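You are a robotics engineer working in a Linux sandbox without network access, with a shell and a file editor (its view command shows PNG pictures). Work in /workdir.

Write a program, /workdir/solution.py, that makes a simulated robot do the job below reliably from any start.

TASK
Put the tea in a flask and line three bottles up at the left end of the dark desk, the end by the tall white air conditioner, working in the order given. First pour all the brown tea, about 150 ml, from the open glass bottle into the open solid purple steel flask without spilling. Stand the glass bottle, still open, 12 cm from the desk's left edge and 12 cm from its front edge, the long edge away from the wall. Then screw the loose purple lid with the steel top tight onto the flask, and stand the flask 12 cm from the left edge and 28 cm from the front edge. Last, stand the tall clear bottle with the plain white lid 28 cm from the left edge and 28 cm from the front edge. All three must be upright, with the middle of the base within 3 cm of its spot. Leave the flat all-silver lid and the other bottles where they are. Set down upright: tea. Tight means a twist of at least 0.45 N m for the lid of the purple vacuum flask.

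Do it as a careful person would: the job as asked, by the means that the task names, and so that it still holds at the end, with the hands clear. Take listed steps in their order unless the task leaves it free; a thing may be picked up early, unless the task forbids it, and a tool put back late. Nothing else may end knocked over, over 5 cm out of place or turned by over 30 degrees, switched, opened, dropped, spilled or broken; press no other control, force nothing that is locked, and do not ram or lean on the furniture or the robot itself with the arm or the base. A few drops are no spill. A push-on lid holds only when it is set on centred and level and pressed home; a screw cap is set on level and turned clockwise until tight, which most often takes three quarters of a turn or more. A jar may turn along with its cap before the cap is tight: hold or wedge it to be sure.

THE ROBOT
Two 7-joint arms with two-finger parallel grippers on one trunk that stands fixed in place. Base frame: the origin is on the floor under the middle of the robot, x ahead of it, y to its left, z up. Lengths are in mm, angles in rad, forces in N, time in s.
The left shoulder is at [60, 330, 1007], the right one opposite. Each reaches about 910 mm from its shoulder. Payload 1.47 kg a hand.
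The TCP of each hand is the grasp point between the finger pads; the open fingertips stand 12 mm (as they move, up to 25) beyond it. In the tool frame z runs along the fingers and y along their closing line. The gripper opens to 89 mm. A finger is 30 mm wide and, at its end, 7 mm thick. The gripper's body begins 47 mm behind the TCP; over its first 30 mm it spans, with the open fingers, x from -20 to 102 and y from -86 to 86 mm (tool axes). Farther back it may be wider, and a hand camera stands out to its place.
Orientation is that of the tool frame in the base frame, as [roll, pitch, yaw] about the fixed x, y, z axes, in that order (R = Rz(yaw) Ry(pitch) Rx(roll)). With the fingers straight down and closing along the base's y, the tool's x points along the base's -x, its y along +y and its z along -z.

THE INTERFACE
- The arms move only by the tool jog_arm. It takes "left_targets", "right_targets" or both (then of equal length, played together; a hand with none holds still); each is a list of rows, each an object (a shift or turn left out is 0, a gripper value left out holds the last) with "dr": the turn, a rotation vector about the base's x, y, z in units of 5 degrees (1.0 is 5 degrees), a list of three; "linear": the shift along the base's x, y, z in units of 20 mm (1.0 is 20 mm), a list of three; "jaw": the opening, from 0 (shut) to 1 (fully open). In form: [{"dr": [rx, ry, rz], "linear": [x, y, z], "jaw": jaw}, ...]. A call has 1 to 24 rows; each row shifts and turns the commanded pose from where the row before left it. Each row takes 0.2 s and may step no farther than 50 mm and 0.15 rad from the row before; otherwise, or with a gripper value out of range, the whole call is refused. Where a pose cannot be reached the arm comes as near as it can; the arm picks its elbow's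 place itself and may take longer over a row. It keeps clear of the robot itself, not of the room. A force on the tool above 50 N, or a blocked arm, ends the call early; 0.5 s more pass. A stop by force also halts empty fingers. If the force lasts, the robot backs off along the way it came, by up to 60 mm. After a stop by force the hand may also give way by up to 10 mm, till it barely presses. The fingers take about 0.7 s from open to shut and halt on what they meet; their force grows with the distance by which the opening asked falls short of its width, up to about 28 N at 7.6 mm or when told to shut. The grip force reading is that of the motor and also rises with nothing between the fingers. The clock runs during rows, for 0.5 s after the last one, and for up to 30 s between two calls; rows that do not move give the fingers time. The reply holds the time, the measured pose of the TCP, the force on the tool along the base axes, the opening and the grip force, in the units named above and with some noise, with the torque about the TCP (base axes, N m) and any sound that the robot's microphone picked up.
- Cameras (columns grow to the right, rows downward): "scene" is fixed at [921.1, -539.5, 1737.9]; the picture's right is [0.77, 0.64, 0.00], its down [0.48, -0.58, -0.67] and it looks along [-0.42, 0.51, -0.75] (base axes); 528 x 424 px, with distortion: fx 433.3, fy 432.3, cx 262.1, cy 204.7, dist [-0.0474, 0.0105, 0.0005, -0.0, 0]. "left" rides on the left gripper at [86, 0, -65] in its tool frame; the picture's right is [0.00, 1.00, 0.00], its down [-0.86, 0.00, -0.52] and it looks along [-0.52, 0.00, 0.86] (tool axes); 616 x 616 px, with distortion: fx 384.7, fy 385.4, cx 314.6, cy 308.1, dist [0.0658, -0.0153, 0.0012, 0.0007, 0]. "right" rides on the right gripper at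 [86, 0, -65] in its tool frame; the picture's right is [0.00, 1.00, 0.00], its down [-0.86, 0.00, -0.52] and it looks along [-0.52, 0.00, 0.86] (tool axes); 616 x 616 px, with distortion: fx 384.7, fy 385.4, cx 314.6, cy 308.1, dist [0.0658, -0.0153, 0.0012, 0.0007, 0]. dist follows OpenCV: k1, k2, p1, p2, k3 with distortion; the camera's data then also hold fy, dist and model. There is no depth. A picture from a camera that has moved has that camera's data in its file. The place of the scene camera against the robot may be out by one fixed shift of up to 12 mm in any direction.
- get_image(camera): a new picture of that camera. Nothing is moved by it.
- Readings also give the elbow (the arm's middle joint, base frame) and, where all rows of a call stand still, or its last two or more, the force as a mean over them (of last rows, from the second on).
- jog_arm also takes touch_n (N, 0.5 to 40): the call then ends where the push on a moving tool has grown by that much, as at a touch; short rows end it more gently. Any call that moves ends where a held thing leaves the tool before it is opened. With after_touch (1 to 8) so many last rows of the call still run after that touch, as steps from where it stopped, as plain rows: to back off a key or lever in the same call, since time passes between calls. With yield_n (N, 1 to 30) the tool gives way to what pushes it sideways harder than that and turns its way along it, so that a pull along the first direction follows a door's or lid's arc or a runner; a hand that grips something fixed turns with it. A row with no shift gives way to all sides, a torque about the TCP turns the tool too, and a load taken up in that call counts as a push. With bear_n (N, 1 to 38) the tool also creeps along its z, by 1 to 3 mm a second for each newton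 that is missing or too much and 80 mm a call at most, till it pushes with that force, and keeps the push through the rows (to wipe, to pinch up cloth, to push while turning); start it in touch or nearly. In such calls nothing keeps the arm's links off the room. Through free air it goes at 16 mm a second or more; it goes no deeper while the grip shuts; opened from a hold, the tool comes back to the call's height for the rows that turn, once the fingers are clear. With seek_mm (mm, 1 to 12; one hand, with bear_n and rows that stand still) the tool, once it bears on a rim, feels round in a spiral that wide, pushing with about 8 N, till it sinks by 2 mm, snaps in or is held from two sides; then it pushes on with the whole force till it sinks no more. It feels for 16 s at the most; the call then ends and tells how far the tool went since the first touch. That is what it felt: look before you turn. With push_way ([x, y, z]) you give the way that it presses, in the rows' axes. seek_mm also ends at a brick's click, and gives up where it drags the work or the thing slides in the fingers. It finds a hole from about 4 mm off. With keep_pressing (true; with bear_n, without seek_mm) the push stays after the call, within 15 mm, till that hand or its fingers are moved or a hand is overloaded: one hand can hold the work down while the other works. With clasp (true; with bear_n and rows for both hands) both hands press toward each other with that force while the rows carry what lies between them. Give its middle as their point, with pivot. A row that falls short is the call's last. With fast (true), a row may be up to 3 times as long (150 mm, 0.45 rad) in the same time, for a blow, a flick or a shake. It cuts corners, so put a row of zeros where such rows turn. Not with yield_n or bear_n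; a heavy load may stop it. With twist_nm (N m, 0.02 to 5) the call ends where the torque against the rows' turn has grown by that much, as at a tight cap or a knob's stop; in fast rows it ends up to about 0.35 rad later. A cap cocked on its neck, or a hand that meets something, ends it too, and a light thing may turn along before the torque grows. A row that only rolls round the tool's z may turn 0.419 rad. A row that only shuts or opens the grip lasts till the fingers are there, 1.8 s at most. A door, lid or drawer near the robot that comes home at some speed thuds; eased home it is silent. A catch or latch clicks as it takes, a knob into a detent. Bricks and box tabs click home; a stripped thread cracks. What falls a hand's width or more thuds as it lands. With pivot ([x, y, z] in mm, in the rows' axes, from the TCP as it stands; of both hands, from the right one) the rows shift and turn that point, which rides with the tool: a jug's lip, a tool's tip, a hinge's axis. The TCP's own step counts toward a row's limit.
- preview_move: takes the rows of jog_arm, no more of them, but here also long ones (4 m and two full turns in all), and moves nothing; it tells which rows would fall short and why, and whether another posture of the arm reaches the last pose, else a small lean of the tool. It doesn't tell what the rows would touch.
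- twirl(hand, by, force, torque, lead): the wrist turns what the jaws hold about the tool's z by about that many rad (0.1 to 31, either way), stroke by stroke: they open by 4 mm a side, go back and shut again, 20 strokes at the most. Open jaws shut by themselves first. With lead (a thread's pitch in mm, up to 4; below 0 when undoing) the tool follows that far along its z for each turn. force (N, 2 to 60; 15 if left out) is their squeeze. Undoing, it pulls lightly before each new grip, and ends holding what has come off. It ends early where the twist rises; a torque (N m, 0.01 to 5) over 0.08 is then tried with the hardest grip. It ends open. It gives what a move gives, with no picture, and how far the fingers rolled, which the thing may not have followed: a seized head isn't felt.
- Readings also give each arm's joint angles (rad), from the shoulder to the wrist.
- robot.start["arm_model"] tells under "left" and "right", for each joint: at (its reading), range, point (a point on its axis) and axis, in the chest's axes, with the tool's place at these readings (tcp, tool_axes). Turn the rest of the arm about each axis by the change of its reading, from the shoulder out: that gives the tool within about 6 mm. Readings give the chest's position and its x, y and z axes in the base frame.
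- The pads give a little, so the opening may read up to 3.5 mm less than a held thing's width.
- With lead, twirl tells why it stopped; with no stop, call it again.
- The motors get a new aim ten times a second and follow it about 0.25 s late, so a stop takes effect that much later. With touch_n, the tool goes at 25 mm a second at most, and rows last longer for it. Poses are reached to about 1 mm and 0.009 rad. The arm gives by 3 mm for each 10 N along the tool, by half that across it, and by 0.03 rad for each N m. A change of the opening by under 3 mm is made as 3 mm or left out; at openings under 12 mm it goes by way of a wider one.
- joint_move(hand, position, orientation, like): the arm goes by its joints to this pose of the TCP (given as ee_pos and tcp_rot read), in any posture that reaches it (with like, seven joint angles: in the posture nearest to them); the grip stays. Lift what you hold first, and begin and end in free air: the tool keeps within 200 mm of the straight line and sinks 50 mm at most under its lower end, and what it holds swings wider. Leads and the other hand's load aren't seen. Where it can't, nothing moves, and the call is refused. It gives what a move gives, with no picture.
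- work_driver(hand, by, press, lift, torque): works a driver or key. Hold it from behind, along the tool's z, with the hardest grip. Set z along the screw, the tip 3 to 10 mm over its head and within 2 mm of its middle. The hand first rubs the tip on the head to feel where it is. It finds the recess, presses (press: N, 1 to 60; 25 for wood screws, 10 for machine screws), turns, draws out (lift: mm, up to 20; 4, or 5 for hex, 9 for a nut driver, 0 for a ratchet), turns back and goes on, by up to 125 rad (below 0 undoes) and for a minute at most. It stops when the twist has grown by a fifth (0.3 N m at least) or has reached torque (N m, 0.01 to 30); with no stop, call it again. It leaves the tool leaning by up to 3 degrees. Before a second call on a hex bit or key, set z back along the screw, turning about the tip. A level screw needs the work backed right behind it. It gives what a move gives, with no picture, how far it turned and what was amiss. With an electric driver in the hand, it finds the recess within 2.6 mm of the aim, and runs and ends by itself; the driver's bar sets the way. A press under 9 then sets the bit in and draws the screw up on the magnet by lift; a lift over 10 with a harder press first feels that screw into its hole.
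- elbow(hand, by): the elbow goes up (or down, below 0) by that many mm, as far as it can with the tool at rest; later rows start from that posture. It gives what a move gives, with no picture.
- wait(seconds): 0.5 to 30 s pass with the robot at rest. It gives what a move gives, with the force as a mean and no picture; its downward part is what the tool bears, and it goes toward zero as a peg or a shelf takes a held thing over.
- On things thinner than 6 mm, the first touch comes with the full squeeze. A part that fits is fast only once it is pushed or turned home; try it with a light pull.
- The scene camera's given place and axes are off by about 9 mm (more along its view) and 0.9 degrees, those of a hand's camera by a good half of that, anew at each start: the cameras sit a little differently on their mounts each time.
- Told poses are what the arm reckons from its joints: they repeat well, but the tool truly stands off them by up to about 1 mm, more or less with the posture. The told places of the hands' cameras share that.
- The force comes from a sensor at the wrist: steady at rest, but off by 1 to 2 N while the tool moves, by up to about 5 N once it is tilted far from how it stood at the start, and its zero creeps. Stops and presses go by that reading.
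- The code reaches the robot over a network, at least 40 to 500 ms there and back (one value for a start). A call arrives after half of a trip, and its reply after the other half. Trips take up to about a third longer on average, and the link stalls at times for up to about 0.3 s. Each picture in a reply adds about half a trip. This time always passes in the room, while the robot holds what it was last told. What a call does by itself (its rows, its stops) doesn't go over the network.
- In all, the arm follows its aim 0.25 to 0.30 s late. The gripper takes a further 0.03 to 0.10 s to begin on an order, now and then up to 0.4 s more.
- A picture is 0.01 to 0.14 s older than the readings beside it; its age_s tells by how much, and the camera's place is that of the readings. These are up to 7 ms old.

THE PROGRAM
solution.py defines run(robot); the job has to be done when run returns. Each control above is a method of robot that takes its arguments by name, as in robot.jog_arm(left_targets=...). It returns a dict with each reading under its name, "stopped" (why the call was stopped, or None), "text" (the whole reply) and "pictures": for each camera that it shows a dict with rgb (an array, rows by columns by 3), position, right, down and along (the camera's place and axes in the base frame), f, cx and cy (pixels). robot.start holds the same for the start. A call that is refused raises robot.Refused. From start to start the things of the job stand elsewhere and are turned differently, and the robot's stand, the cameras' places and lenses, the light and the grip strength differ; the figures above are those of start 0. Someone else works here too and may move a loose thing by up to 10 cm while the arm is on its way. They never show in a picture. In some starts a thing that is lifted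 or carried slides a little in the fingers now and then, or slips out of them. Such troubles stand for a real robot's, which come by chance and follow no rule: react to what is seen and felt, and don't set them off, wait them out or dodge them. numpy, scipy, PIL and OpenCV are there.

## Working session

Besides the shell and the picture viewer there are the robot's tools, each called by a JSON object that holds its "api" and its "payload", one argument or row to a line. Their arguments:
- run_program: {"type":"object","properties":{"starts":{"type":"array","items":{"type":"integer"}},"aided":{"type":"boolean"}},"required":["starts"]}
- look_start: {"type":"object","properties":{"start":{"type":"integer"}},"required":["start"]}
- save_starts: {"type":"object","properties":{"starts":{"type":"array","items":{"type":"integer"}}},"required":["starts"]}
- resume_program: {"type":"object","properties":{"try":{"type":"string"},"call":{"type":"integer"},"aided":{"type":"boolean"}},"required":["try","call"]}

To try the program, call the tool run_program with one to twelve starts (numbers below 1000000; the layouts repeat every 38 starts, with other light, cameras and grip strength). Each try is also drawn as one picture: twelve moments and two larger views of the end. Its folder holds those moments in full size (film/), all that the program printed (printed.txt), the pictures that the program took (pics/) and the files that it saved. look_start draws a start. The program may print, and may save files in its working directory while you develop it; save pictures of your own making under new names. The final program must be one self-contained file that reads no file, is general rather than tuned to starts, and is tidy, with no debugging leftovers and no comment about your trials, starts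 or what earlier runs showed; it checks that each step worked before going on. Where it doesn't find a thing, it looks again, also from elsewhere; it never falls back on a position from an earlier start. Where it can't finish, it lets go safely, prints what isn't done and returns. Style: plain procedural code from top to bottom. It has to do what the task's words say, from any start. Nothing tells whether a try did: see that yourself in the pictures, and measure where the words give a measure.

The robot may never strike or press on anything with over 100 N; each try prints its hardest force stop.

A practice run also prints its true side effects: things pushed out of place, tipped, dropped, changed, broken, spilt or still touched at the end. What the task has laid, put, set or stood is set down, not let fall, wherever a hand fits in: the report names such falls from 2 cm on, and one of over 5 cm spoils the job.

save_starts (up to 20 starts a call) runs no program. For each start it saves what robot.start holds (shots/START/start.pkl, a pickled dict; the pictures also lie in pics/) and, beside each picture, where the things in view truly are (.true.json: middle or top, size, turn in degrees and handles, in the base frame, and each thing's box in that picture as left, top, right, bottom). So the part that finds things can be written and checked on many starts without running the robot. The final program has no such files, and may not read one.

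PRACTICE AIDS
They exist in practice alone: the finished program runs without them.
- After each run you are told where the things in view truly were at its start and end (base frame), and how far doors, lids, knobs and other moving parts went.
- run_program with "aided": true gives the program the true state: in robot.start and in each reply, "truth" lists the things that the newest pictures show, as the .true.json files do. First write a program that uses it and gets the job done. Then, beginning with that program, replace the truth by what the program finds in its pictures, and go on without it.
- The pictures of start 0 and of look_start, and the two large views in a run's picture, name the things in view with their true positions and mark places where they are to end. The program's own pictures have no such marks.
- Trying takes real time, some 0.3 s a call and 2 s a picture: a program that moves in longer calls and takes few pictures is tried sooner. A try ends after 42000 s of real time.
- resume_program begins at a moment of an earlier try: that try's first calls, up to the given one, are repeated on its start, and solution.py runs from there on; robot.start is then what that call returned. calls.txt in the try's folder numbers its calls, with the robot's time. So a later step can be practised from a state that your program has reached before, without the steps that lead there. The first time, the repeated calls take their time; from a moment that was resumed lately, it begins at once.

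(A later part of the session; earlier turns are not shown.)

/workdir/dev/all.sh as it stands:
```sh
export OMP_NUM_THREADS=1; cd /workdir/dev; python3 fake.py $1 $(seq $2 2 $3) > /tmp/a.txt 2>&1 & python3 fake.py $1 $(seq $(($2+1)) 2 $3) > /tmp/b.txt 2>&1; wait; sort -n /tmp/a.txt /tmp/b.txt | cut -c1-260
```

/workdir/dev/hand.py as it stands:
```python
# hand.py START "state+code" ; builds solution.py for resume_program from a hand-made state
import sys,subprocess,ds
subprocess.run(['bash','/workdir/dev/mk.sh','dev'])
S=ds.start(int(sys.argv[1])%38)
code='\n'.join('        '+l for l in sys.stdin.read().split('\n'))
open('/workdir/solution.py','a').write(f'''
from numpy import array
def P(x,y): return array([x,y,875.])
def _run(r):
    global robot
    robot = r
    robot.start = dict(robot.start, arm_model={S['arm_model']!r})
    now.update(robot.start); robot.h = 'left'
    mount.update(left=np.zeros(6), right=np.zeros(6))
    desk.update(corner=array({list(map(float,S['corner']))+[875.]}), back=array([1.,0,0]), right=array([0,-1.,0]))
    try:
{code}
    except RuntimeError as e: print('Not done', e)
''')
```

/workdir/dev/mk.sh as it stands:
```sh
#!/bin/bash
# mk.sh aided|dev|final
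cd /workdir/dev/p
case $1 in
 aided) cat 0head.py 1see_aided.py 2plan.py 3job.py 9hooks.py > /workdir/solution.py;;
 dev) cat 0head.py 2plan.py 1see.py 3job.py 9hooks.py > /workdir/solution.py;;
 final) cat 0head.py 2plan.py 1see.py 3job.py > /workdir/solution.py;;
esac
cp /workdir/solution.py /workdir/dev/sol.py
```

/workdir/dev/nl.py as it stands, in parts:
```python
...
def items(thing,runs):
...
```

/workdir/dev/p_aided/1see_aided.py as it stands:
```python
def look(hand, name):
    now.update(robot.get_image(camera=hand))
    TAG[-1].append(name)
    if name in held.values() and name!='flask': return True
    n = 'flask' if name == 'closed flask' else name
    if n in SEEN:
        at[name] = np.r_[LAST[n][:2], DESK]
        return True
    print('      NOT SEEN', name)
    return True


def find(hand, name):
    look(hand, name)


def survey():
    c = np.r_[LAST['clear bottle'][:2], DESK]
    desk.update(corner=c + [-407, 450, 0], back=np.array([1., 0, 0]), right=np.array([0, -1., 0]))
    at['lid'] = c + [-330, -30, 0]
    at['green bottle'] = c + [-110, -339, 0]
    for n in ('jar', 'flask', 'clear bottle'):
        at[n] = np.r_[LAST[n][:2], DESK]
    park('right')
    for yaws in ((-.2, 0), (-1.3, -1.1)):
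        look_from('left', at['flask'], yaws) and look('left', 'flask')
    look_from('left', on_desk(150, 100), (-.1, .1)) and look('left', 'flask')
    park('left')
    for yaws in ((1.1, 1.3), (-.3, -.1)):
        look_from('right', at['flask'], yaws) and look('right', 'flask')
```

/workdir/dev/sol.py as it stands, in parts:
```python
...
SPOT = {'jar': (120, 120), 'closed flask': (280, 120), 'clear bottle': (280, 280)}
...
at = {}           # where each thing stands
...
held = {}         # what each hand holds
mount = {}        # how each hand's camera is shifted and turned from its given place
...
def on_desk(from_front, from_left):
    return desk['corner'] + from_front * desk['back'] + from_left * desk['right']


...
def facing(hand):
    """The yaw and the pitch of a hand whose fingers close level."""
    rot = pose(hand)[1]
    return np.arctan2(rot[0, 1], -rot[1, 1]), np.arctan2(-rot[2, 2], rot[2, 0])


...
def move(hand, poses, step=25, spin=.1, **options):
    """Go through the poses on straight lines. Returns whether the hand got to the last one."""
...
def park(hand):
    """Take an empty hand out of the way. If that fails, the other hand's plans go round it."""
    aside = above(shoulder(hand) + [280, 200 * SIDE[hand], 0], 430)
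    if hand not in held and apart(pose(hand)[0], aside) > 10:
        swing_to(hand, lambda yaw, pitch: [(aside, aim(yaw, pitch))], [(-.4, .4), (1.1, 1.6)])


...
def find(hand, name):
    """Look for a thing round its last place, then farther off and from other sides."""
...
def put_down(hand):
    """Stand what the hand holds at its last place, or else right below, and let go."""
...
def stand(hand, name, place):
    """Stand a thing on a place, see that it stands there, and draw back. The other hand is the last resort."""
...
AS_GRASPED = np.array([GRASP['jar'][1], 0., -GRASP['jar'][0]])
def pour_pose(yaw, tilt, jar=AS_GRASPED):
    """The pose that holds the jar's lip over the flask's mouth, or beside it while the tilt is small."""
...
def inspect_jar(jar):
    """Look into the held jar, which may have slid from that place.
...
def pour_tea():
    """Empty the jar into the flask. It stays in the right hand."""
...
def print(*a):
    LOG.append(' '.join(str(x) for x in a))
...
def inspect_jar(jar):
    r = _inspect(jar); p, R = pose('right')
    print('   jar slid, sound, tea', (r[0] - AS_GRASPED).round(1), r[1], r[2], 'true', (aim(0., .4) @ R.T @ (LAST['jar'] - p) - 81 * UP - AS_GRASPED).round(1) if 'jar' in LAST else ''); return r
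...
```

```bash
cd /workdir; cut -c1-330 runs/026_start124/log.txt 2>/dev/null || ls -R runs/026_start124 | head -30
```

```text
1 <module> l t356 [472.4, -42.5, 1092.5] q [0.5, 0.3, 0.3, 1.3, -0.1, 1.5, -0.3] F [-3.9, 1.6, 7.4] w 68.3 the left tool went since the first touch: [0.2, -0.5, 0.0]
      ~ lid [ 472.  -40. 1085.] tilt 0 yaw -111.0  in l [-2.5 -0.8  7.5] 
2 set_jaw l t358 [472.5, -42.6, 1092.5] q [0.5, 0.3, 0.3, 1.3, -0.1, 1.5, -0.3] F [-0.2, 0.5, 0.3] w 84.3
3 <genexpr>>move l t359 [473.1, -41.6, 1086.4] q [0.5, 0.3, 0.3, 1.3, -0.1, 1.5, -0.3] F [-0.3, 0.7, 0.2] w 84.3
4 <genexpr>>move l t360 [472.7, -42.5, 1092.7] q [0.5, 0.3, 0.3, 1.3, -0.1, 1.5, -0.3] F [-0.2, 0.9, 0.3] w 84.3
regrip True
6 <module> l t369 [468.7, -40.9, 1092.0] q [0.3, 0.3, 0.6, 1.3, -0.2, 1.5, -2.3] F [-0.1, 0.5, 0.0] w 84.3 T [-0.07, -0.02, -0.01] [0.44, -0.03, 0.14] 2.007 fingers rolled: 2.007 strokes: 2
      ~ lid [ 471.  -40. 1083.] tilt 0 yaw 135.0  in l [-2.4  0.8  9. ] 
8 lift_lid>set_jaw l t371 [468.9, -40.8, 1092.2] q [0.3, 0.3, 0.6, 1.3, -0.2, 1.5, -2.3] F [-0.4, 0.5, 0.2] w 68.3
9 lift_lid>move l t373 [468.5, -40.4, 1093.4] q [0.3, 0.3, 0.6, 1.3, -0.2, 1.6, -2.3] F [-0.2, 2.4, -1.2] w 68.3 stopped in row 3 (left hand): TOUCH
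      ~ lid [ 471.  -40. 1085.] tilt 0 yaw 135.0  in l [-2.6  0.3  8.4] 
10 lift_lid l t383 [468.9, -38.5, 1101.0] q [0.7, 0.3, 0.0, 1.3, -0.0, 1.5, 2.7] F [-0.2, 0.3, -0.3] w 68.3 T [-0.03, -0.02, -0.02] [0.44, 0.0, 0.15] -5.061 fingers rolled: -5.061 strokes: 2 stopped: it has come off its thread and is still held
      ~ lid [ 470.  -40. 1092.] tilt 0 yaw 62.0  in l [-1.7  0.4  9. ] 
11 lift_lid>set_jaw l t384 [468.9, -38.5, 1101.0] q [0.7, 0.3, 0.0, 1.3, -0.0, 1.5, 2.7] F [-0.4, 0.3, -0.5] w 68.3
12 lift_lid>move l t386 [469.2, -38.4, 1140.6] q [0.7, 0.3, 0.0, 1.1, -0.0, 1.7, 2.7] F [-0.2, 0.3, 0.0] w 68.3
      ~ lid [ 470.  -40. 1131.] tilt 0 yaw 62.0  in l [-1.7  0.1  9.6] 
14 seat_lid>move l t389 [493.1, -94.4, 1136.7] q [0.8, 0.8, 0.0, 0.4, 0.0, 2.0, 2.7] F [-0.4, 0.7, -0.3] w 68.3
      ~ lid [ 494.  -96. 1127.] tilt 0 yaw 62.0  in l [-1.8  0.2  9.7] 
   locate steel top [6.  5.8 2.5] 0.45
   track l flask 10 0.51 shift 9.5 err [4.7 7.2] 
16 seat_lid>move l t391 [470.8, -38.2, 1129.5] q [0.7, 0.3, 0.0, 1.2, -0.0, 1.7, 2.7] F [-0.1, 0.4, -0.5] w 68.3
      ~ lid [ 472.  -40. 1120.] tilt 1 yaw 62.0  in l [-2.1  0.4  9.5] 
17 seat_lid>lower>move l t396 [470.5, -38.3, 1094.5] q [0.7, 0.3, 0.0, 1.3, 0.0, 1.5, 2.7] F [-0.4, 1.0, 1.1] w 68.3 stopped in row 22 (left hand): TOUCH
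      ~ lid [ 471.  -40. 1085.] tilt 0 yaw 62.0  in l [-1.8 -0.2  9.5] 
18 seat_lid>set_jaw l t397 [470.5, -38.4, 1094.4] q [0.7, 0.3, 0.0, 1.3, -0.0, 1.5, 2.7] F [-0.4, 0.5, -0.1] w 84.0
19 seat_lid><genexpr>>move l t398 [470.7, -38.2, 1092.8] q [0.7, 0.3, 0.0, 1.3, 0.0, 1.5, 2.7] F [-0.6, 0.3, 0.0] w 84.0
seat True
20 screw_lid l t419 [470.9, -39.6, 1088.1] q [0.5, 0.3, 0.3, 1.3, -0.1, 1.5, -0.1] F [-0.5, 0.9, 0.5] w 84.0 T [-0.13, -0.07, -0.01] [0.41, -0.03, 0.15] 6.004 fingers rolled: 6.004 strokes: 3
      ~ lid [ 471.  -40. 1081.] tilt 0 yaw 79.0  in l [0.4 0.1 7.1] 
21 screw_lid l t449 [471.2, -39.6, 1085.3] q [0.5, 0.3, 0.3, 1.3, -0.1, 1.5, 0.2] F [0.3, 1.0, -0.3] w 84.0 T [-0.15, 0.05, -0.01] [0.43, -0.04, 0.17] 6.004 fingers rolled: 6.004 strokes: 4
      ~ lid [ 471.  -39. 1077.] tilt 0 yaw 96.0  in l [-0.5 -0.5  8.3] in r [125.8  -0.1 -12.5] 
22 screw_lid l t462 [470.8, -39.7, 1085.7] q [0.5, 0.3, 0.3, 1.3, -0.1, 1.5, -0.3] F [-0.2, 0.6, 0.0] w 84.0 T [-0.08, -0.03, -0.01] [0.49, -0.05, 0.19] 0.349 fingers rolled: 0.349 strokes: 2 stopped: the twist at the wrist rose to the torque asked for
      ~ lid [ 471.  -41. 1077.] tilt 0 yaw 67.0  in l [1.2 0.3 8.7] in r [125.2   0.2 -14.5] 
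screw True
```

```bash
cd /workdir; sed -n 40,60p runs/022_start121/calls.txt; cd dev; python3 hand.py 121 <<'EOF'
mount['right'] = array([-0.16,2.38,8.79,1.25,1.59,-0.26])
held.update(right='jar'); at.update(flask=P(547,-128), jar=P(610,-288), lid=P(420,-130)); at['clear bottle']=P(750,-100); at['green bottle']=P(639,-434)
print(inspect_jar(AS_GRASPED))
yaw = facing('right')[0]
print('upright', move('right', [pour_pose(yaw, t, AS_GRASPED) for t in np.linspace(0, 0, 22)[1:]], 15, .11))
print(inspect_jar(AS_GRASPED))
put_down('right'); park('left'); find('right', 'jar')
pour_tea()
stand('right', 'jar', on_desk(*SPOT['jar']))
EOF
```

```text
40 97.9 s jog_arm
41 99.1 s wait
42 100.8 s jog_arm
43 102.2 s jog_arm
44 103.5 s wait
45 106.6 s joint_move
46 107.5 s jog_arm
47 107.6 s get_image
48 108.9 s get_image
49 111.2 s jog_arm
50 111.4 s get_image
51 111.8 s get_image
52 115.2 s jog_arm
53 116.4 s wait
54 116.5 s get_image
55 116.9 s get_image
56 118.8 s jog_arm
57 120.0 s wait
58 120.1 s get_image
59 120.5 s get_image
60 122.5 s jog_arm
```

{"api": "resume_program", "payload": {
  "try": "022_start121",
  "call": 50,
  "aided": true
}}

```text
start 121: the program ran to its end; ended at 248 s after 73 calls; force stops 0; side effects: none; picture: runs/027_start121/film.png
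truly, at the start (base frame, mm): yellow glass tea bottle middle [610.0, -288.0, 956.0], turned -27.0 degrees; purple vacuum flask middle [547.0, -128.0, 977.0], turned 30.0 degrees; desk top [696.0, -350.0, 875.0], turned -90.0 degrees; clear bottle with the white lid middle [750.0, -100.0, 976.0], turned -90.0 degrees; lid of the purple vacuum flask middle [420.0, -130.0, 893.0], turned -90.0 degrees
truly, at the end (base frame, mm): yellow glass tea bottle middle [465.0, 230.0, 956.0], turned -9.0 degrees; purple vacuum flask middle [547.0, -128.0, 977.0], turned 30.0 degrees; desk top [696.0, -350.0, 875.0], turned -90.0 degrees; clear bottle with the white lid middle [750.0, -100.0, 976.0], turned -90.0 degrees; lid of the purple vacuum flask middle [420.0, -130.0, 893.0], turned -90.0 degrees
truly, parts that move: catch button of the pink jug slides from 0 (shut) to 3 (open) mm: -0 at the start, -0 to -0 on the way, -0 at the end
```

```bash
cd /workdir; cut -c1-230 runs/027_start121/log.txt | sed 's/q \[[^]]*\]//' | head -120
```

```text
   jar slid, sound, tea [0. 0. 0.] False False true [ 13.3  -2.5 -39.3]
(array([  8.,   0., -95.]), np.False_, np.False_)
2 move r t117 [535.4, -253.4, 1037.0]  F [-0.1, 0.4, -4.1] w 73.2
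      ~ jar [ 556. -256.  984.] tilt 5 yaw -35.0  in r [-41.    2.2  39.5] 
upright True
   jar slid, sound, tea [0. 0. 0.] False False true [ 12.4  -2.2 -39.1]
(array([  8.,   0., -95.]), np.False_, np.False_)
   plan right carry [-0.13  0.18] 0.2s
4 put_down>carry>move r t122 [601.7, -287.6, 1040.6]  F [-0.1, 0.6, -4.4] w 73.2
      ~ jar [ 622. -292.  987.] tilt 6 yaw -41.0  in r [-41.2   1.8  40. ] 
5 carry>lower>move r t126 [601.6, -287.2, 1012.5]  F [-0.3, 0.3, -2.7] w 73.2 stopped in row 17 (right hand): TOUCH
      ~ jar [ 622. -292.  959.] tilt 6 yaw -41.0  in r [-41.2   2.4  39.9] 
6 put_down>let_go>set_jaw r t127 [601.7, -287.1, 1012.7]  F [0.1, 0.4, 0.0] w 88.8
      ~ jar [ 615. -296.  956.] tilt 0 yaw -40.0  in r [-46.8   7.   35.1] 
7 put_down>let_go>move r t132 [518.8, -276.5, 1016.8]  F [0.1, 0.5, 0.1] w 88.8
      ~ jar [ 613. -296.  956.] tilt 0 yaw -44.0  in r [-19.1   7.  112. ] 
8 put_down>let_go>move r t134 [512.5, -274.8, 1205.5]  F [0.2, 0.5, 0.0] w 88.8
   plan left park [-0.4   1.37] 0.6s
9 park>swing_to l t137 [339.0, 531.5, 1305.2]  F [-0.1, -0.2, -0.1] w 88.8
10 park>swing_to>move l t138 [341.1, 528.1, 1304.5]  F [-0.3, 0.2, 0.1] w 88.8
   track r jar 110 0.53 shift 7.7 err [-1.8 -0.2] 
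   plan right pick [-0.19 -0.21  0.36] 5.4s
12 pour_tea>pick>swing_to r t145 [515.0, -277.2, 1204.7]  F [0.0, 0.6, 0.3] w 88.8
13 pick>swing_to>move r t146 [514.9, -277.3, 1204.7]  F [0.0, 0.6, 0.2] w 88.8
   track r jar 10 0.54 shift 0.3 err [-2.  -0.4] 
15 pick>approach>move r t148 [516.6, -278.2, 1158.4]  F [0.1, 0.6, 0.1] w 88.8
   track r jar 10 0.51 shift 0.5 err [-1.5 -0.2] 
17 pick>approach>move r t152 [519.7, -278.9, 1104.9]  F [0.0, 0.5, 0.1] w 88.8
   track r jar 10 0.45 shift 0.5 err [-1.7 -0.7] 
19 pick>approach>move r t155 [522.6, -279.1, 1049.5]  F [0.1, 0.3, 0.2] w 88.8
   track r jar 10 0.40 shift 0.0 err [-1.7 -0.7] 
21 pick>approach>move r t157 [521.2, -279.3, 1005.4]  F [0.1, 0.4, 0.1] w 88.8
   track r jar 10 0.26 shift 0.2 err [-1.9 -0.7] 
23 pick>approach>move r t162 [603.5, -295.7, 970.0]  F [-0.2, 0.6, 0.3] w 88.8
24 pour_tea>pick>pause r t163 [603.3, -295.5, 970.2]  F [-0.2, 0.5, 0.3] w 88.8
25 pour_tea>pick>set_jaw r t165 [603.3, -294.8, 970.5]  F [-0.6, 2.8, 2.8] w 77.6
26 pour_tea>pick>move r t166 [603.2, -295.6, 985.0]  F [-0.2, 0.6, -4.1] w 77.6
      ~ jar [ 613. -298.  970.] tilt 0 yaw -45.0  in r [-9.8  0.5 15.2] 
27 pour_tea>pick>pause r t167 [603.2, -295.4, 984.9]  F [-0.2, 0.6, -4.2] w 77.6
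   plan left face [-1.4] 0.4s
28 face><genexpr>>swing_to l t170 [506.5, 108.5, 1204.9]  F [1.6, -0.6, 1.0] w 88.8
29 <genexpr>>swing_to>move l t171 [505.8, 108.3, 1205.0]  F [1.6, -0.6, 1.2] w 88.8
   track l flask 110 0.55 shift 9.5 err [ 2.7 -9.1] 
   plan right way_of_pouring [-0.13  0.4 ] 1.1s
   jar slid, sound, tea [ 1. -1. -2.] True True true [ 1.8 -0.6 -0.9]
32 pour_tea>pour>move r t175 [523.8, -258.9, 1041.0]  F [0.0, 0.3, -4.3] w 77.6
      ~ jar [ 534. -261. 1027.] tilt 0 yaw -41.0  in r [-8.8  0.7 15. ] 
   jar slid, sound, tea [ 2. -2. -2.] True True true [ 2.4 -0.7  0. ]
   track l flask 10 0.55 shift 0.2 err [ 2.5 -9.1] 
35 pour_tea>pour>move r t178 [529.4, -216.8, 1096.6]  F [0.3, 0.3, -4.2] w 77.6
      ~ jar [ 538. -232. 1091.] tilt 68 yaw -21.0  in r [-9.8 -0.1 15.5] 
36 pour_tea>pour>pause r t180 [529.6, -217.8, 1096.4]  F [-0.1, 0.2, -4.2] w 77.6
   jar slid, sound, tea [ 1. -1. -3.] True False true [ 2.2 -0.1 -1. ]
   track l flask 10 0.54 shift 0.3 err [ 2.7 -8.9] 
39 pour_tea>pour>move r t182 [530.7, -212.4, 1106.3]  F [-0.3, 0.6, -4.2] w 77.6
      ~ jar [ 539. -228. 1103.] tilt 76 yaw -17.0  in r [-9.6  0.3 15.2] 
40 pour_tea>pour>pause r t183 [530.7, -212.3, 1106.1]  F [-0.2, 0.5, -4.1] w 77.6
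   jar slid, sound, tea [ 1. -1. -3.] True False true [ 2.3 -0.5 -0.8]
   track l flask 10 0.54 shift 0.7 err [ 2.9 -9.6] 
43 pour_tea>pour>move r t186 [531.2, -211.2, 1113.9]  F [-0.2, 0.2, -4.4] w 77.6
      ~ jar [ 539. -227. 1112.] tilt 83 yaw -12.0  in r [-9.9 -0.  14.7] 
44 pour_tea>pour>pause r t187 [531.2, -210.7, 1114.2]  F [-0.2, 0.3, -4.2] w 77.6
   jar slid, sound, tea [ 1. -1. -3.] True False true [ 1.8  0.3 -1.4]
   track l flask 10 0.53 shift 0.5 err [ 2.9 -9.1] 
47 pour_tea>pour>move r t189 [531.5, -207.9, 1121.9]  F [-0.1, 0.1, -3.5] w 77.6
      ~ jar [ 540. -224. 1122.] tilt 89 yaw -8.0  in r [-9.5  0.3 15.5] 
48 pour_tea>pour>pause r t191 [531.4, -207.7, 1122.0]  F [-0.1, 0.6, -3.3] w 77.6
   jar slid, sound, tea [ 1. -1. -3.] True False true [ 1.7 -0.2 -1.1]
   track l flask 10 0.51 shift 0.2 err [ 2.7 -9.1] 
51 pour_tea>pour>move r t193 [532.6, -204.3, 1129.3]  F [-0.1, 0.4, -2.8] w 77.6
      ~ jar [ 541. -220. 1131.] tilt 96 yaw -3.0  in r [-9.4  0.1 15.2] 
52 pour_tea>pour>pause r t194 [532.5, -204.3, 1129.6]  F [-0.2, 0.3, -2.6] w 77.6
   jar slid, sound, tea [ 1. -1. -3.] True False true [ 2.4  0.2 -0.6]
   track l flask 10 0.52 shift 0.3 err [ 2.5 -8.9] 
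55 pour_tea>pour>move r t198 [532.9, -193.0, 1142.8]  F [-0.3, 0.8, -1.9] w 77.6
      ~ jar [ 541. -208. 1148.] tilt 110 yaw 6.0  in r [-9.7  0.1 14.9] 
56 pour_tea>pour>pause r t199 [532.6, -193.2, 1142.5]  F [0.1, 0.3, -2.7] w 77.6
   jar slid, sound, tea [ 1. -1. -3.] True False true [ 2.2 -0.5 -0.7]
   track l flask 10 0.51 shift 0.4 err [ 2.5 -8.5] 
59 pour_tea>pour>move r t203 [535.0, -180.2, 1153.4]  F [0.3, 0.5, -2.6] w 77.2
      ~ jar [ 545. -193. 1162.] tilt 124 yaw 11.0  in r [-8.6  0.8 16.2] 
60 pour_tea>pour>pause r t205 [534.9, -180.4, 1153.4]  F [0.2, 0.3, -2.7] w 77.2
61 pour_tea>pour>move r t210 [524.0, -258.2, 1042.8]  F [0.0, 0.7, -2.9] w 77.2
      ~ jar [ 535. -260. 1029.] tilt 0 yaw -38.0  in r [-8.3  0.4 15.7] 
   jar slid, sound, tea [ 3. -1. -2.] True False true [ 3.2 -0.4  0.2]
   plan left park [-0.4   1.35] 0.7s
63 stand>park>swing_to l t214 [340.9, 530.8, 1304.5]  F [-0.3, -0.3, -0.2] w 88.8
64 park>swing_to>move l t215 [339.2, 529.2, 1305.7]  F [-0.2, 0.0, 0.2] w 88.8
   plan right carry [ 0.39 -0.4 ] 0.8s
65 bring>carry>move r t222 [502.8, -111.0, 1240.2]  F [-0.1, 0.2, -2.8] w 77.2
      ~ jar [ 514. -114. 1226.] tilt 0 yaw -45.0  in r [-8.6  0.1 16.2] 
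66 bring>carry>move r t227 [454.3, 227.1, 1225.9]  F [-0.2, 0.7, -3.1] w 77.2
      ~ jar [ 465.  231. 1212.] tilt 1 yaw -9.0  in r [-8.5  0.5 15.8] 
67 bring>carry>move r t230 [454.9, 226.8, 1040.2]  F [-0.4, 0.9, -2.8] w 77.2
      ~ jar [ 465.  231. 1026.] tilt 0 yaw -9.0  in r [-8.8 -0.  15.6] 
68 carry>lower>move r t236 [455.0, 227.2, 992.3]  F [-0.2, 0.6, -3.1] w 77.2
      ~ jar [466. 231. 978.] tilt 0 yaw -9.0  in r [-8.6  0.7 16.3] 
69 carry>lower>move r t239 [454.8, 226.0, 970.0]  F [0.6, 0.9, -1.8] w 77.2 stopped in row 14 (right hand): TOUCH
      ~ jar [465. 230. 956.] tilt 0 yaw -9.0  in r [-8.7  0.2 15.5] 
70 stand>let_go>set_jaw r t240 [454.8, 226.5, 970.2]  F [-0.2, 0.8, -0.2] w 88.8
71 stand>let_go>move r t245 [377.6, 194.7, 1004.8]  F [-0.2, 0.9, -0.4] w 88.8
72 stand>let_go>move r t248 [371.7, 192.2, 1205.7]  F [-0.3, 0.8, -0.3] w 88.8
   track r jar 110 0.47 shift 1.7 err [-1.6 -1.5] 
```

```bash
cd /workdir/dev; bash mk.sh dev; for m in s ms u; do echo == $m; bash all.sh $m 0 7; done
```

```text
== s
0 ok 37s fails 0 [('slip', 'clear bottle')] {}
1 ok 38s fails 0 [('slip', 'flask')] {}
2 ok 32s fails 0 [('slip', 'clear bottle')] {}
3 ok 31s fails 0 [('slip', 'clear bottle')] {}
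4 ok 35s fails 0 [('slip', 'lid')] {}
5 ok 30s fails 0 [('slip', 'lid')] {}
6 ok 34s fails 0 [('slip', 'flask')] {}
7 ok 28s fails 0 [('slip', 'clear bottle')] {}
== ms
0 ok 36s fails 0 [('slip', 'lid'), ('moved', np.str_('clear bottle'), [38.0, -46.0])] {}
1 ok 38s fails 0 [('moved', np.str_('flask'), [60.0, 77.0]), ('slip', 'lid')] {}
2 ok 28s fails 0 [('moved', np.str_('clear bottle'), [29.0, -66.0]), ('slip', 'flask')] {}
3 ok 42s fails 0 [('slip', 'jar'), ('moved', np.str_('clear bottle'), [69.0, 47.0])] {}
4 ok 34s fails 0 [('moved', np.str_('lid'), [25.0, -71.0]), ('slip', 'clear bottle')] {}
5 ok 42s fails 0 [('moved', np.str_('lid'), [-26.0, -57.0]), ('slip', 'clear bottle')] {}
6 ok 56s fails 3 [('moved', np.str_('flask'), [-50.0, 54.0]), ('slip', 'lid')] {}
7 ok 38s fails 0 [('slip', 'lid'), ('moved', np.str_('clear bottle'), [-22.0, 65.0])] {}
== u
0 ok 34s fails 0 [('slip', 'lid')] {'l::fetch_lid:[523. -93.]': -86, 'r::fetch_lid:[523. -93.]': -86}
1 ok 38s fails 0 [('slip', 'lid')] {'l::fetch_lid:[523. -93.]': -86, 'r::fetch_lid:[523. -93.]': -86}
2 ok 33s fails 0 [('slip', 'lid')] {'l::fetch_lid:[473. -43.]': -86, 'r::fetch_lid:[473. -43.]': -86}
3 ok 30s fails 0 [('slip', 'lid')] {'l::fetch_lid:[473. -93.]': -86, 'r::fetch_lid:[473. -93.]': -86}
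4 ok 33s fails 0 [('slip', 'lid')] {'l::fetch_lid:[473. -43.]': -86, 'r::fetch_lid:[473. -43.]': -86}
5 ok 35s fails 0 [('slip', 'lid')] {'l::fetch_lid:[473. -93.]': -86, 'r::fetch_lid:[473. -93.]': -86}
6 ok 38s fails 0 [('slip', 'lid')] {'l::fetch_lid:[473.   7.]': -86, 'r::fetch_lid:[473.   7.]': -86}
7 ok 38s fails 0 [('slip', 'lid')] {'l::fetch_lid:[473. -43.]': -86, 'r::fetch_lid:[473. -43.]': -86}
```

```bash
cd /workdir; bash dev/mk.sh final; cp solution.py dev/final_v3.py; awk 'length>120' solution.py | head; python3 -m pyflakes solution.py 2>&1 | head; python3 -c "import ast;ast.parse(open('solution.py').read())"; wc -l solution.py
```

```text
python3.13: No module named pyflakes
966 solution.py
```

{"api": "run_program", "payload": {
  "starts": [131,132,133,134,135,136,137,138,139,140]
}}

```text
start 131: the program ran to its end; ended at 515 s after 211 calls; force stops 0; side effects: none; picture: runs/028_start131/film.png
truly, at the start (base frame, mm): yellow glass tea bottle middle [593.0, -243.0, 956.0], turned -63.0 degrees; purple vacuum flask middle [538.0, -64.0, 977.0], turned -4.0 degrees; desk top [696.0, -300.0, 875.0], turned -90.0 degrees; clear bottle with the white lid middle [750.0, -50.0, 976.0], turned -90.0 degrees; lid of the purple vacuum flask middle [420.0, -80.0, 893.0], turned -90.0 degrees
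truly, at the end (base frame, mm): yellow glass tea bottle middle [464.0, 281.0, 956.0], turned -21.0 degrees; purple vacuum flask middle [623.0, 277.0, 977.0], turned 55.0 degrees; desk top [696.0, -300.0, 875.0], turned -90.0 degrees; clear bottle with the white lid middle [624.0, 120.0, 976.0], turned -79.0 degrees; lid of the green water bottle middle [640.0, -389.0, 1077.0], turned -82.0 degrees; lid of the purple vacuum flask middle [623.0, 277.0, 1077.0], turned -54.0 degrees; lid of the yellow glass tea bottle middle [450.0, -400.0, 886.0], turned -90.0 degrees
truly, parts that move: catch button of the pink jug slides from 0 (shut) to 3 (open) mm: -0 at the start, -0 to -0 on the way, -0 at the end; stiff handle of the pink jug turns from -30 (shut) to 90 (open) degrees: -30.9 at the start, -30.9 to -30.9 on the way, -30.9 at the end; stiff carrying ring of the black bottle turns from -14 (shut) to 90 (open) degrees: -14.5 at the start, -14.5 to -14.5 on the way, -14.5 at the end; flip cover of the pink jug turns from 0 (shut) to 125 (open) degrees: 0.2 at the start, 0.2 to 0.2 on the way, 0.2 at the end

start 132: the program ran to its end; ended at 556 s after 210 calls; force stops 0; side effects: none; picture: runs/028_start132/film.png
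truly, at the start (base frame, mm): yellow glass tea bottle middle [624.0, -231.0, 956.0], turned 149.0 degrees; purple vacuum flask middle [594.0, -117.0, 977.0], turned -30.0 degrees; desk top [746.0, -350.0, 875.0], turned -90.0 degrees; clear bottle with the white lid middle [800.0, -100.0, 976.0], turned -90.0 degrees; lid of the purple vacuum flask middle [470.0, -130.0, 893.0], turned -90.0 degrees
truly, at the end (base frame, mm): yellow glass tea bottle middle [514.0, 230.0, 956.0], turned -158.0 degrees; purple vacuum flask middle [675.0, 226.0, 977.0], turned 13.0 degrees; desk top [746.0, -350.0, 875.0], turned -90.0 degrees; clear bottle with the white lid middle [672.0, 68.0, 976.0], turned -71.0 degrees; lid of the green water bottle middle [690.0, -439.0, 1077.0], turned -82.0 degrees
truly, parts that move: catch button of the pink jug slides from 0 (shut) to 3 (open) mm: -0 at the start, -0 to -0 on the way, -0 at the end; stiff handle of the pink jug turns from -30 (shut) to 90 (open) degrees: -30.9 at the start, -30.9 to -30.9 on the way, -30.9 at the end; flip cover of the pink jug turns from 0 (shut) to 125 (open) degrees: 0.2 at the start, 0.2 to 0.2 on the way, 0.2 at the end; stiff carrying ring of the black bottle turns from -14 (shut) to 90 (open) degrees: -14.5 at the start, -14.5 to -14.5 on the way, -14.5 at the end

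start 133: the program ran to its end; ended at 500 s after 211 calls; force stops 0; side effects: none; picture: runs/028_start133/film.png
truly, at the start (base frame, mm): yellow glass tea bottle middle [529.0, -242.0, 956.0], turned 152.0 degrees; purple vacuum flask middle [486.0, -136.0, 977.0], turned -3.0 degrees; desk top [646.0, -350.0, 875.0], turned -90.0 degrees; clear bottle with the white lid middle [700.0, -100.0, 976.0], turned -90.0 degrees; lid of the purple vacuum flask middle [370.0, -130.0, 893.0], turned -90.0 degrees
truly, at the end (base frame, mm): yellow glass tea bottle middle [414.0, 228.0, 956.0], turned -178.0 degrees; purple vacuum flask middle [574.0, 229.0, 977.0], turned 46.0 degrees; desk top [646.0, -350.0, 875.0], turned -90.0 degrees; clear bottle with the white lid middle [571.0, 68.0, 976.0], turned -68.0 degrees; lid of the lamb bottle middle [461.0, -801.0, 994.0], turned -156.0 degrees; wrist strap of the lilac bottle middle [618.0, -640.0, 1013.0]; lid of the yellow glass tea bottle middle [400.0, -450.0, 886.0], turned -90.0 degrees; green water bottle middle [589.0, -434.0, 981.0], turned -82.0 degrees; lid of the purple vacuum flask middle [574.0, 229.0, 1077.0], turned -57.0 degrees; strap of the lamb bottle middle [411.0, -823.0, 982.0]
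truly, parts that move: catch button of the pink jug slides from 0 (shut) to 3 (open) mm: -0 at the start, -0 to -0 on the way, -0 at the end; stiff handle of the pink jug turns from -30 (shut) to 90 (open) degrees: -30.9 at the start, -30.9 to -30.9 on the way, -30.9 at the end; flip cover of the pink jug turns from 0 (shut) to 125 (open) degrees: 0.2 at the start, 0.2 to 0.2 on the way, 0.2 at the end; stiff carrying ring of the black bottle turns from -14 (shut) to 90 (open) degrees: -14.5 at the start, -14.5 to -14.5 on the way, -14.5 at the end

start 134: the program ran to its end; ended at 503 s after 210 calls; force stops 0; side effects: none; picture: runs/028_start134/film.png
truly, at the start (base frame, mm): yellow glass tea bottle middle [642.0, -324.0, 956.0], turned -5.0 degrees; purple vacuum flask middle [616.0, -73.0, 977.0], turned 132.0 degrees; desk top [746.0, -350.0, 875.0], turned -90.0 degrees; clear bottle with the white lid middle [800.0, -100.0, 976.0], turned -90.0 degrees; lid of the purple vacuum flask middle [470.0, -130.0, 893.0], turned -90.0 degrees
truly, at the end (base frame, mm): yellow glass tea bottle middle [516.0, 233.0, 956.0], turned 48.0 degrees; purple vacuum flask middle [672.0, 229.0, 977.0], turned -178.0 degrees; desk top [746.0, -350.0, 875.0], turned -90.0 degrees; clear bottle with the white lid middle [673.0, 69.0, 976.0], turned -70.0 degrees; lid of the green water bottle middle [690.0, -439.0, 1077.0], turned -82.0 degrees
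truly, parts that move: catch button of the pink jug slides from 0 (shut) to 3 (open) mm: -0 at the start, -0 to -0 on the way, -0 at the end; stiff carrying ring of the black bottle turns from -14 (shut) to 90 (open) degrees: -14.5 at the start, -14.5 to -14.5 on the way, -14.5 at the end; stiff handle of the pink jug turns from -30 (shut) to 90 (open) degrees: -30.9 at the start, -30.9 to -30.9 on the way, -30.9 at the end; flip cover of the pink jug turns from 0 (shut) to 125 (open) degrees: 0.2 at the start, 0.2 to 0.2 on the way, 0.2 at the end

start 135: the program ran to its end; ended at 489 s after 210 calls; force stops 0; side effects: none; picture: runs/028_start135/film.png
truly, at the start (base frame, mm): yellow glass tea bottle middle [602.0, -271.0, 956.0], turned -65.0 degrees; purple vacuum flask middle [560.0, -126.0, 977.0], turned 12.0 degrees; clear bottle with the white lid middle [750.0, -150.0, 976.0], turned -90.0 degrees; lid of the purple vacuum flask middle [420.0, -180.0, 893.0], turned -90.0 degrees
truly, at the end (base frame, mm): yellow glass tea bottle middle [463.0, 179.0, 956.0], turned -35.0 degrees; purple vacuum flask middle [625.0, 178.0, 977.0], turned 65.0 degrees; desk top [696.0, -400.0, 875.0], turned -90.0 degrees; clear bottle with the white lid middle [624.0, 19.0, 976.0], turned -70.0 degrees; lid of the yellow glass tea bottle middle [450.0, -500.0, 886.0], turned -90.0 degrees
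truly, parts that move: catch button of the pink jug slides from 0 (shut) to 3 (open) mm: -0 at the start, -0 to -0 on the way, -0 at the end; stiff handle of the pink jug turns from -30 (shut) to 90 (open) degrees: -30.9 at the start, -30.9 to -30.9 on the way, -30.9 at the end; stiff carrying ring of the black bottle turns from -14 (shut) to 90 (open) degrees: -14.5 at the start, -14.5 to -14.5 on the way, -14.5 at the end; flip cover of the pink jug turns from 0 (shut) to 125 (open) degrees: 0.2 at the start, 0.2 to 0.2 on the way, 0.2 at the end

start 136: the program ran to its end; ended at 506 s after 210 calls; force stops 0; side effects: none; picture: runs/028_start136/film.png
truly, at the start (base frame, mm): yellow glass tea bottle middle [593.0, -317.0, 956.0], turned -108.0 degrees; purple vacuum flask middle [558.0, -125.0, 977.0], turned -45.0 degrees; desk top [696.0, -350.0, 875.0], turned -90.0 degrees; clear bottle with the white lid middle [750.0, -100.0, 976.0], turned -90.0 degrees; lid of the purple vacuum flask middle [420.0, -130.0, 893.0], turned -90.0 degrees
truly, at the end (base frame, mm): yellow glass tea bottle middle [461.0, 231.0, 956.0], turned -55.0 degrees; purple vacuum flask middle [619.0, 229.0, 977.0], turned -3.0 degrees; desk top [696.0, -350.0, 875.0], turned -90.0 degrees; clear bottle with the white lid middle [619.0, 69.0, 976.0], turned -71.0 degrees; lid of the green water bottle middle [640.0, -439.0, 1077.0], turned -82.0 degrees; lid of the lamb bottle middle [511.0, -801.0, 994.0], turned -156.0 degrees; lid of the yellow glass tea bottle middle [450.0, -450.0, 886.0], turned -90.0 degrees
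truly, parts that move: catch button of the pink jug slides from 0 (shut) to 3 (open) mm: -0 at the start, -0 to -0 on the way, -0 at the end; stiff carrying ring of the black bottle turns from -14 (shut) to 90 (open) degrees: -14.5 at the start, -14.5 to -14.5 on the way, -14.5 at the end; stiff handle of the pink jug turns from -30 (shut) to 90 (open) degrees: -30.9 at the start, -30.9 to -30.9 on the way, -30.9 at the end; flip cover of the pink jug turns from 0 (shut) to 125 (open) degrees: 0.2 at the start, 0.2 to 0.2 on the way, 0.2 at the end

start 137: the program ran to its end; ended at 491 s after 210 calls; force stops 0; side effects: none; picture: runs/028_start137/film.png
truly, at the start (base frame, mm): yellow glass tea bottle middle [553.0, -231.0, 956.0], turned 108.0 degrees; purple vacuum flask middle [506.0, -120.0, 977.0], turned 160.0 degrees; desk top [646.0, -400.0, 875.0], turned -90.0 degrees; clear bottle with the white lid middle [700.0, -150.0, 976.0], turned -90.0 degrees; lid of the purple vacuum flask middle [370.0, -180.0, 893.0], turned -90.0 degrees
truly, at the end (base frame, mm): yellow glass tea bottle middle [415.0, 183.0, 956.0], turned 114.0 degrees; purple vacuum flask middle [574.0, 183.0, 977.0], turned -153.0 degrees; desk top [646.0, -400.0, 875.0], turned -90.0 degrees; clear bottle with the white lid middle [571.0, 22.0, 976.0], turned -70.0 degrees; lid of the yellow glass tea bottle middle [400.0, -500.0, 886.0], turned -90.0 degrees; green water bottle middle [589.0, -484.0, 981.0], turned -82.0 degrees; wrist strap of the lilac bottle middle [618.0, -690.0, 1013.0]
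truly, parts that move: catch button of the pink jug slides from 0 (shut) to 3 (open) mm: -0 at the start, -0 to -0 on the way, -0 at the end; stiff handle of the pink jug turns from -30 (shut) to 90 (open) degrees: -30.9 at the start, -30.9 to -30.9 on the way, -30.9 at the end; flip cover of the pink jug turns from 0 (shut) to 125 (open) degrees: 0.2 at the start, 0.2 to 0.2 on the way, 0.2 at the end; stiff carrying ring of the black bottle turns from -14 (shut) to 90 (open) degrees: -14.5 at the start, -14.5 to -14.5 on the way, -14.5 at the end

start 138: the program ran to its end; ended at 502 s after 211 calls; force stops 0; side effects: none; picture: runs/028_start138/film.png
truly, at the start (base frame, mm): yellow glass tea bottle middle [533.0, -295.0, 956.0], turned -100.0 degrees; purple vacuum flask middle [512.0, -75.0, 977.0], turned -92.0 degrees; desk top [646.0, -350.0, 875.0], turned -90.0 degrees; clear bottle with the white lid middle [700.0, -100.0, 976.0], turned -90.0 degrees; lid of the purple vacuum flask middle [370.0, -130.0, 893.0], turned -90.0 degrees
truly, at the end (base frame, mm): yellow glass tea bottle middle [408.0, 234.0, 956.0], turned -48.0 degrees; purple vacuum flask middle [569.0, 228.0, 977.0], turned -42.0 degrees; desk top [646.0, -350.0, 875.0], turned -90.0 degrees; clear bottle with the white lid middle [567.0, 69.0, 976.0], turned -63.0 degrees; lid of the green water bottle middle [590.0, -439.0, 1077.0], turned -82.0 degrees; lid of the lamb bottle middle [461.0, -801.0, 994.0], turned -156.0 degrees; wrist strap of the lilac bottle middle [618.0, -640.0, 1013.0]; lid of the yellow glass tea bottle middle [400.0, -450.0, 886.0], turned -90.0 degrees; green water bottle middle [589.0, -434.0, 981.0], turned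 -82.0 degrees; lid of the purple vacuum flask middle [569.0, 228.0, 1077.0], turned -46.0 degrees; strap of the lamb bottle middle [411.0, -823.0, 982.0]
truly, parts that move: catch button of the pink jug slides from 0 (shut) to 3 (open) mm: -0 at the start, -0 to -0 on the way, -0 at the end; stiff carrying ring of the black bottle turns from -14 (shut) to 90 (open) degrees: -14.5 at the start, -14.5 to -14.5 on the way, -14.5 at the end; stiff handle of the pink jug turns from -30 (shut) to 90 (open) degrees: -30.9 at the start, -30.9 to -30.9 on the way, -30.9 at the end; flip cover of the pink jug turns from 0 (shut) to 125 (open) degrees: 0.2 at the start, 0.2 to 0.2 on the way, 0.2 at the end

start 139: the program ran to its end; ended at 525 s after 210 calls; force stops 0; side effects: none; picture: runs/028_start139/film.png
truly, at the start (base frame, mm): yellow glass tea bottle middle [654.0, -319.0, 956.0], turned 167.0 degrees; purple vacuum flask middle [583.0, -129.0, 977.0], turned 4.0 degrees; desk top [746.0, -350.0, 875.0], turned -90.0 degrees; clear bottle with the white lid middle [800.0, -100.0, 976.0], turned -90.0 degrees
truly, at the end (base frame, mm): yellow glass tea bottle middle [514.0, 227.0, 956.0], turned -113.0 degrees; purple vacuum flask middle [674.0, 231.0, 977.0], turned 38.0 degrees; desk top [746.0, -350.0, 875.0], turned -90.0 degrees; clear bottle with the white lid middle [673.0, 68.0, 976.0], turned -71.0 degrees; lid of the green water bottle middle [690.0, -439.0, 1077.0], turned -82.0 degrees
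truly, parts that move: catch button of the pink jug slides from 0 (shut) to 3 (open) mm: -0 at the start, -0 to -0 on the way, -0 at the end; stiff handle of the pink jug turns from -30 (shut) to 90 (open) degrees: -30.9 at the start, -30.9 to -30.9 on the way, -30.9 at the end; flip cover of the pink jug turns from 0 (shut) to 125 (open) degrees: 0.2 at the start, 0.2 to 0.2 on the way, 0.2 at the end; stiff carrying ring of the black bottle turns from -14 (shut) to 90 (open) degrees: -14.5 at the start, -14.5 to -14.5 on the way, -14.5 at the end

start 140: the program ran to its end; ended at 529 s after 211 calls; force stops 0; side effects: none; picture: runs/028_start140/film.png
truly, at the start (base frame, mm): yellow glass tea bottle middle [603.0, -354.0, 956.0], turned -85.0 degrees; purple vacuum flask middle [566.0, -121.0, 977.0], turned 114.0 degrees; desk top [696.0, -400.0, 875.0], turned -90.0 degrees; clear bottle with the white lid middle [750.0, -150.0, 976.0], turned -90.0 degrees; lid of the purple vacuum flask middle [420.0, -180.0, 893.0], turned -90.0 degrees
truly, at the end (base frame, mm): yellow glass tea bottle middle [466.0, 180.0, 956.0], turned -34.0 degrees; purple vacuum flask middle [623.0, 179.0, 977.0], turned 168.0 degrees; desk top [696.0, -400.0, 875.0], turned -90.0 degrees; clear bottle with the white lid middle [623.0, 18.0, 976.0], turned -67.0 degrees; lid of the green water bottle middle [640.0, -489.0, 1077.0], turned -82.0 degrees; lid of the yellow glass tea bottle middle [450.0, -500.0, 886.0], turned -90.0 degrees
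truly, parts that move: catch button of the pink jug slides from 0 (shut) to 3 (open) mm: -0 at the start, -0 to -0 on the way, -0 at the end; stiff carrying ring of the black bottle turns from -14 (shut) to 90 (open) degrees: -14.5 at the start, -14.5 to -14.5 on the way, -14.5 at the end; stiff handle of the pink jug turns from -30 (shut) to 90 (open) degrees: -30.9 at the start, -30.9 to -30.9 on the way, -30.9 at the end; flip cover of the pink jug turns from 0 (shut) to 125 (open) degrees: 0.2 at the start, 0.2 to 0.2 on the way, 0.2 at the end
```

```bash
cd /workdir; for d in runs/028_*; do echo "$d: $(cat $d/printed.txt | head -3)"; done; cat dev/ends.py; python3 dev/ends.py '028_*'; python3 - <<'EOF'
import numpy as np
R={131:((696,-300),(464,281),(623,277),(624,120)),132:((746,-350),(514,230),(675,226),(672,68)),133:((646,-350),(414,228),(574,229),(571,68)),134:((746,-350),(516,233),(672,229),(673,69)),135:((696,-400),(463,179),(625,178),(624,19)),136:((696,-350),(461,231),(619,229),(619,69)),137:((646,-400),(415,183),(574,183),(571,22)),138:((646,-350),(408,234),(569,228),(567,69)),139:((746,-350),(514,227),(674,231),(673,68)),140:((696,-400),(466,180),(623,179),(623,18))}
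for k,(d,*p) in R.items():
    f,l=d[0]-353,d[1]+700
    print(k,[round(float(np.hypot(a[0]-f-x,a[1]-l+y)),1) for a,(x,y) in zip(p,((120,120),(280,120),(280,280)))])
EOF
```

```text
runs/028_start131: 
runs/028_start132: 
runs/028_start133: 
runs/028_start134: 
runs/028_start135: 
runs/028_start136: 
runs/028_start137: 
runs/028_start138: 
runs/028_start139: 
runs/028_start140: 
import sys,glob,cv2,numpy as np,os
rows=[]
for d in sorted(sum([glob.glob('/workdir/runs/%s'%a) for a in sys.argv[1:]],[])):
    P=sorted(glob.glob(d+'/pics/*.png'));F=sorted(glob.glob(d+'/film/*.png'))
    ims=[cv2.resize(cv2.imread(p),(300,300),interpolation=cv2.INTER_AREA) for p in P[-3:-1]]
    f=cv2.imread(F[-1]);ims.append(cv2.resize(f,(int(300*f.shape[1]/f.shape[0]),300),interpolation=cv2.INTER_AREA)[:,:370])
    r=np.hstack(ims);cv2.putText(r,os.path.basename(d),(4,18),0,.6,(0,255,255),2);rows.append(r)
if len(rows)%2: rows.append(0*rows[0])
h=len(rows)//2
cv2.imwrite('/workdir/dev/z.png',np.hstack([np.vstack(rows[:h]),np.vstack(rows[h:])]))
131 [1.4, 3.0, 1.0]
132 [1.0, 4.5, 2.2]
133 [2.2, 1.4, 2.8]
134 [4.2, 1.4, 1.0]
135 [1.0, 2.8, 1.4]
136 [2.2, 4.1, 4.1]
137 [3.6, 3.2, 2.8]
138 [6.4, 4.5, 6.1]
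139 [3.2, 1.4, 2.0]
140 [3.0, 1.0, 2.0]
```

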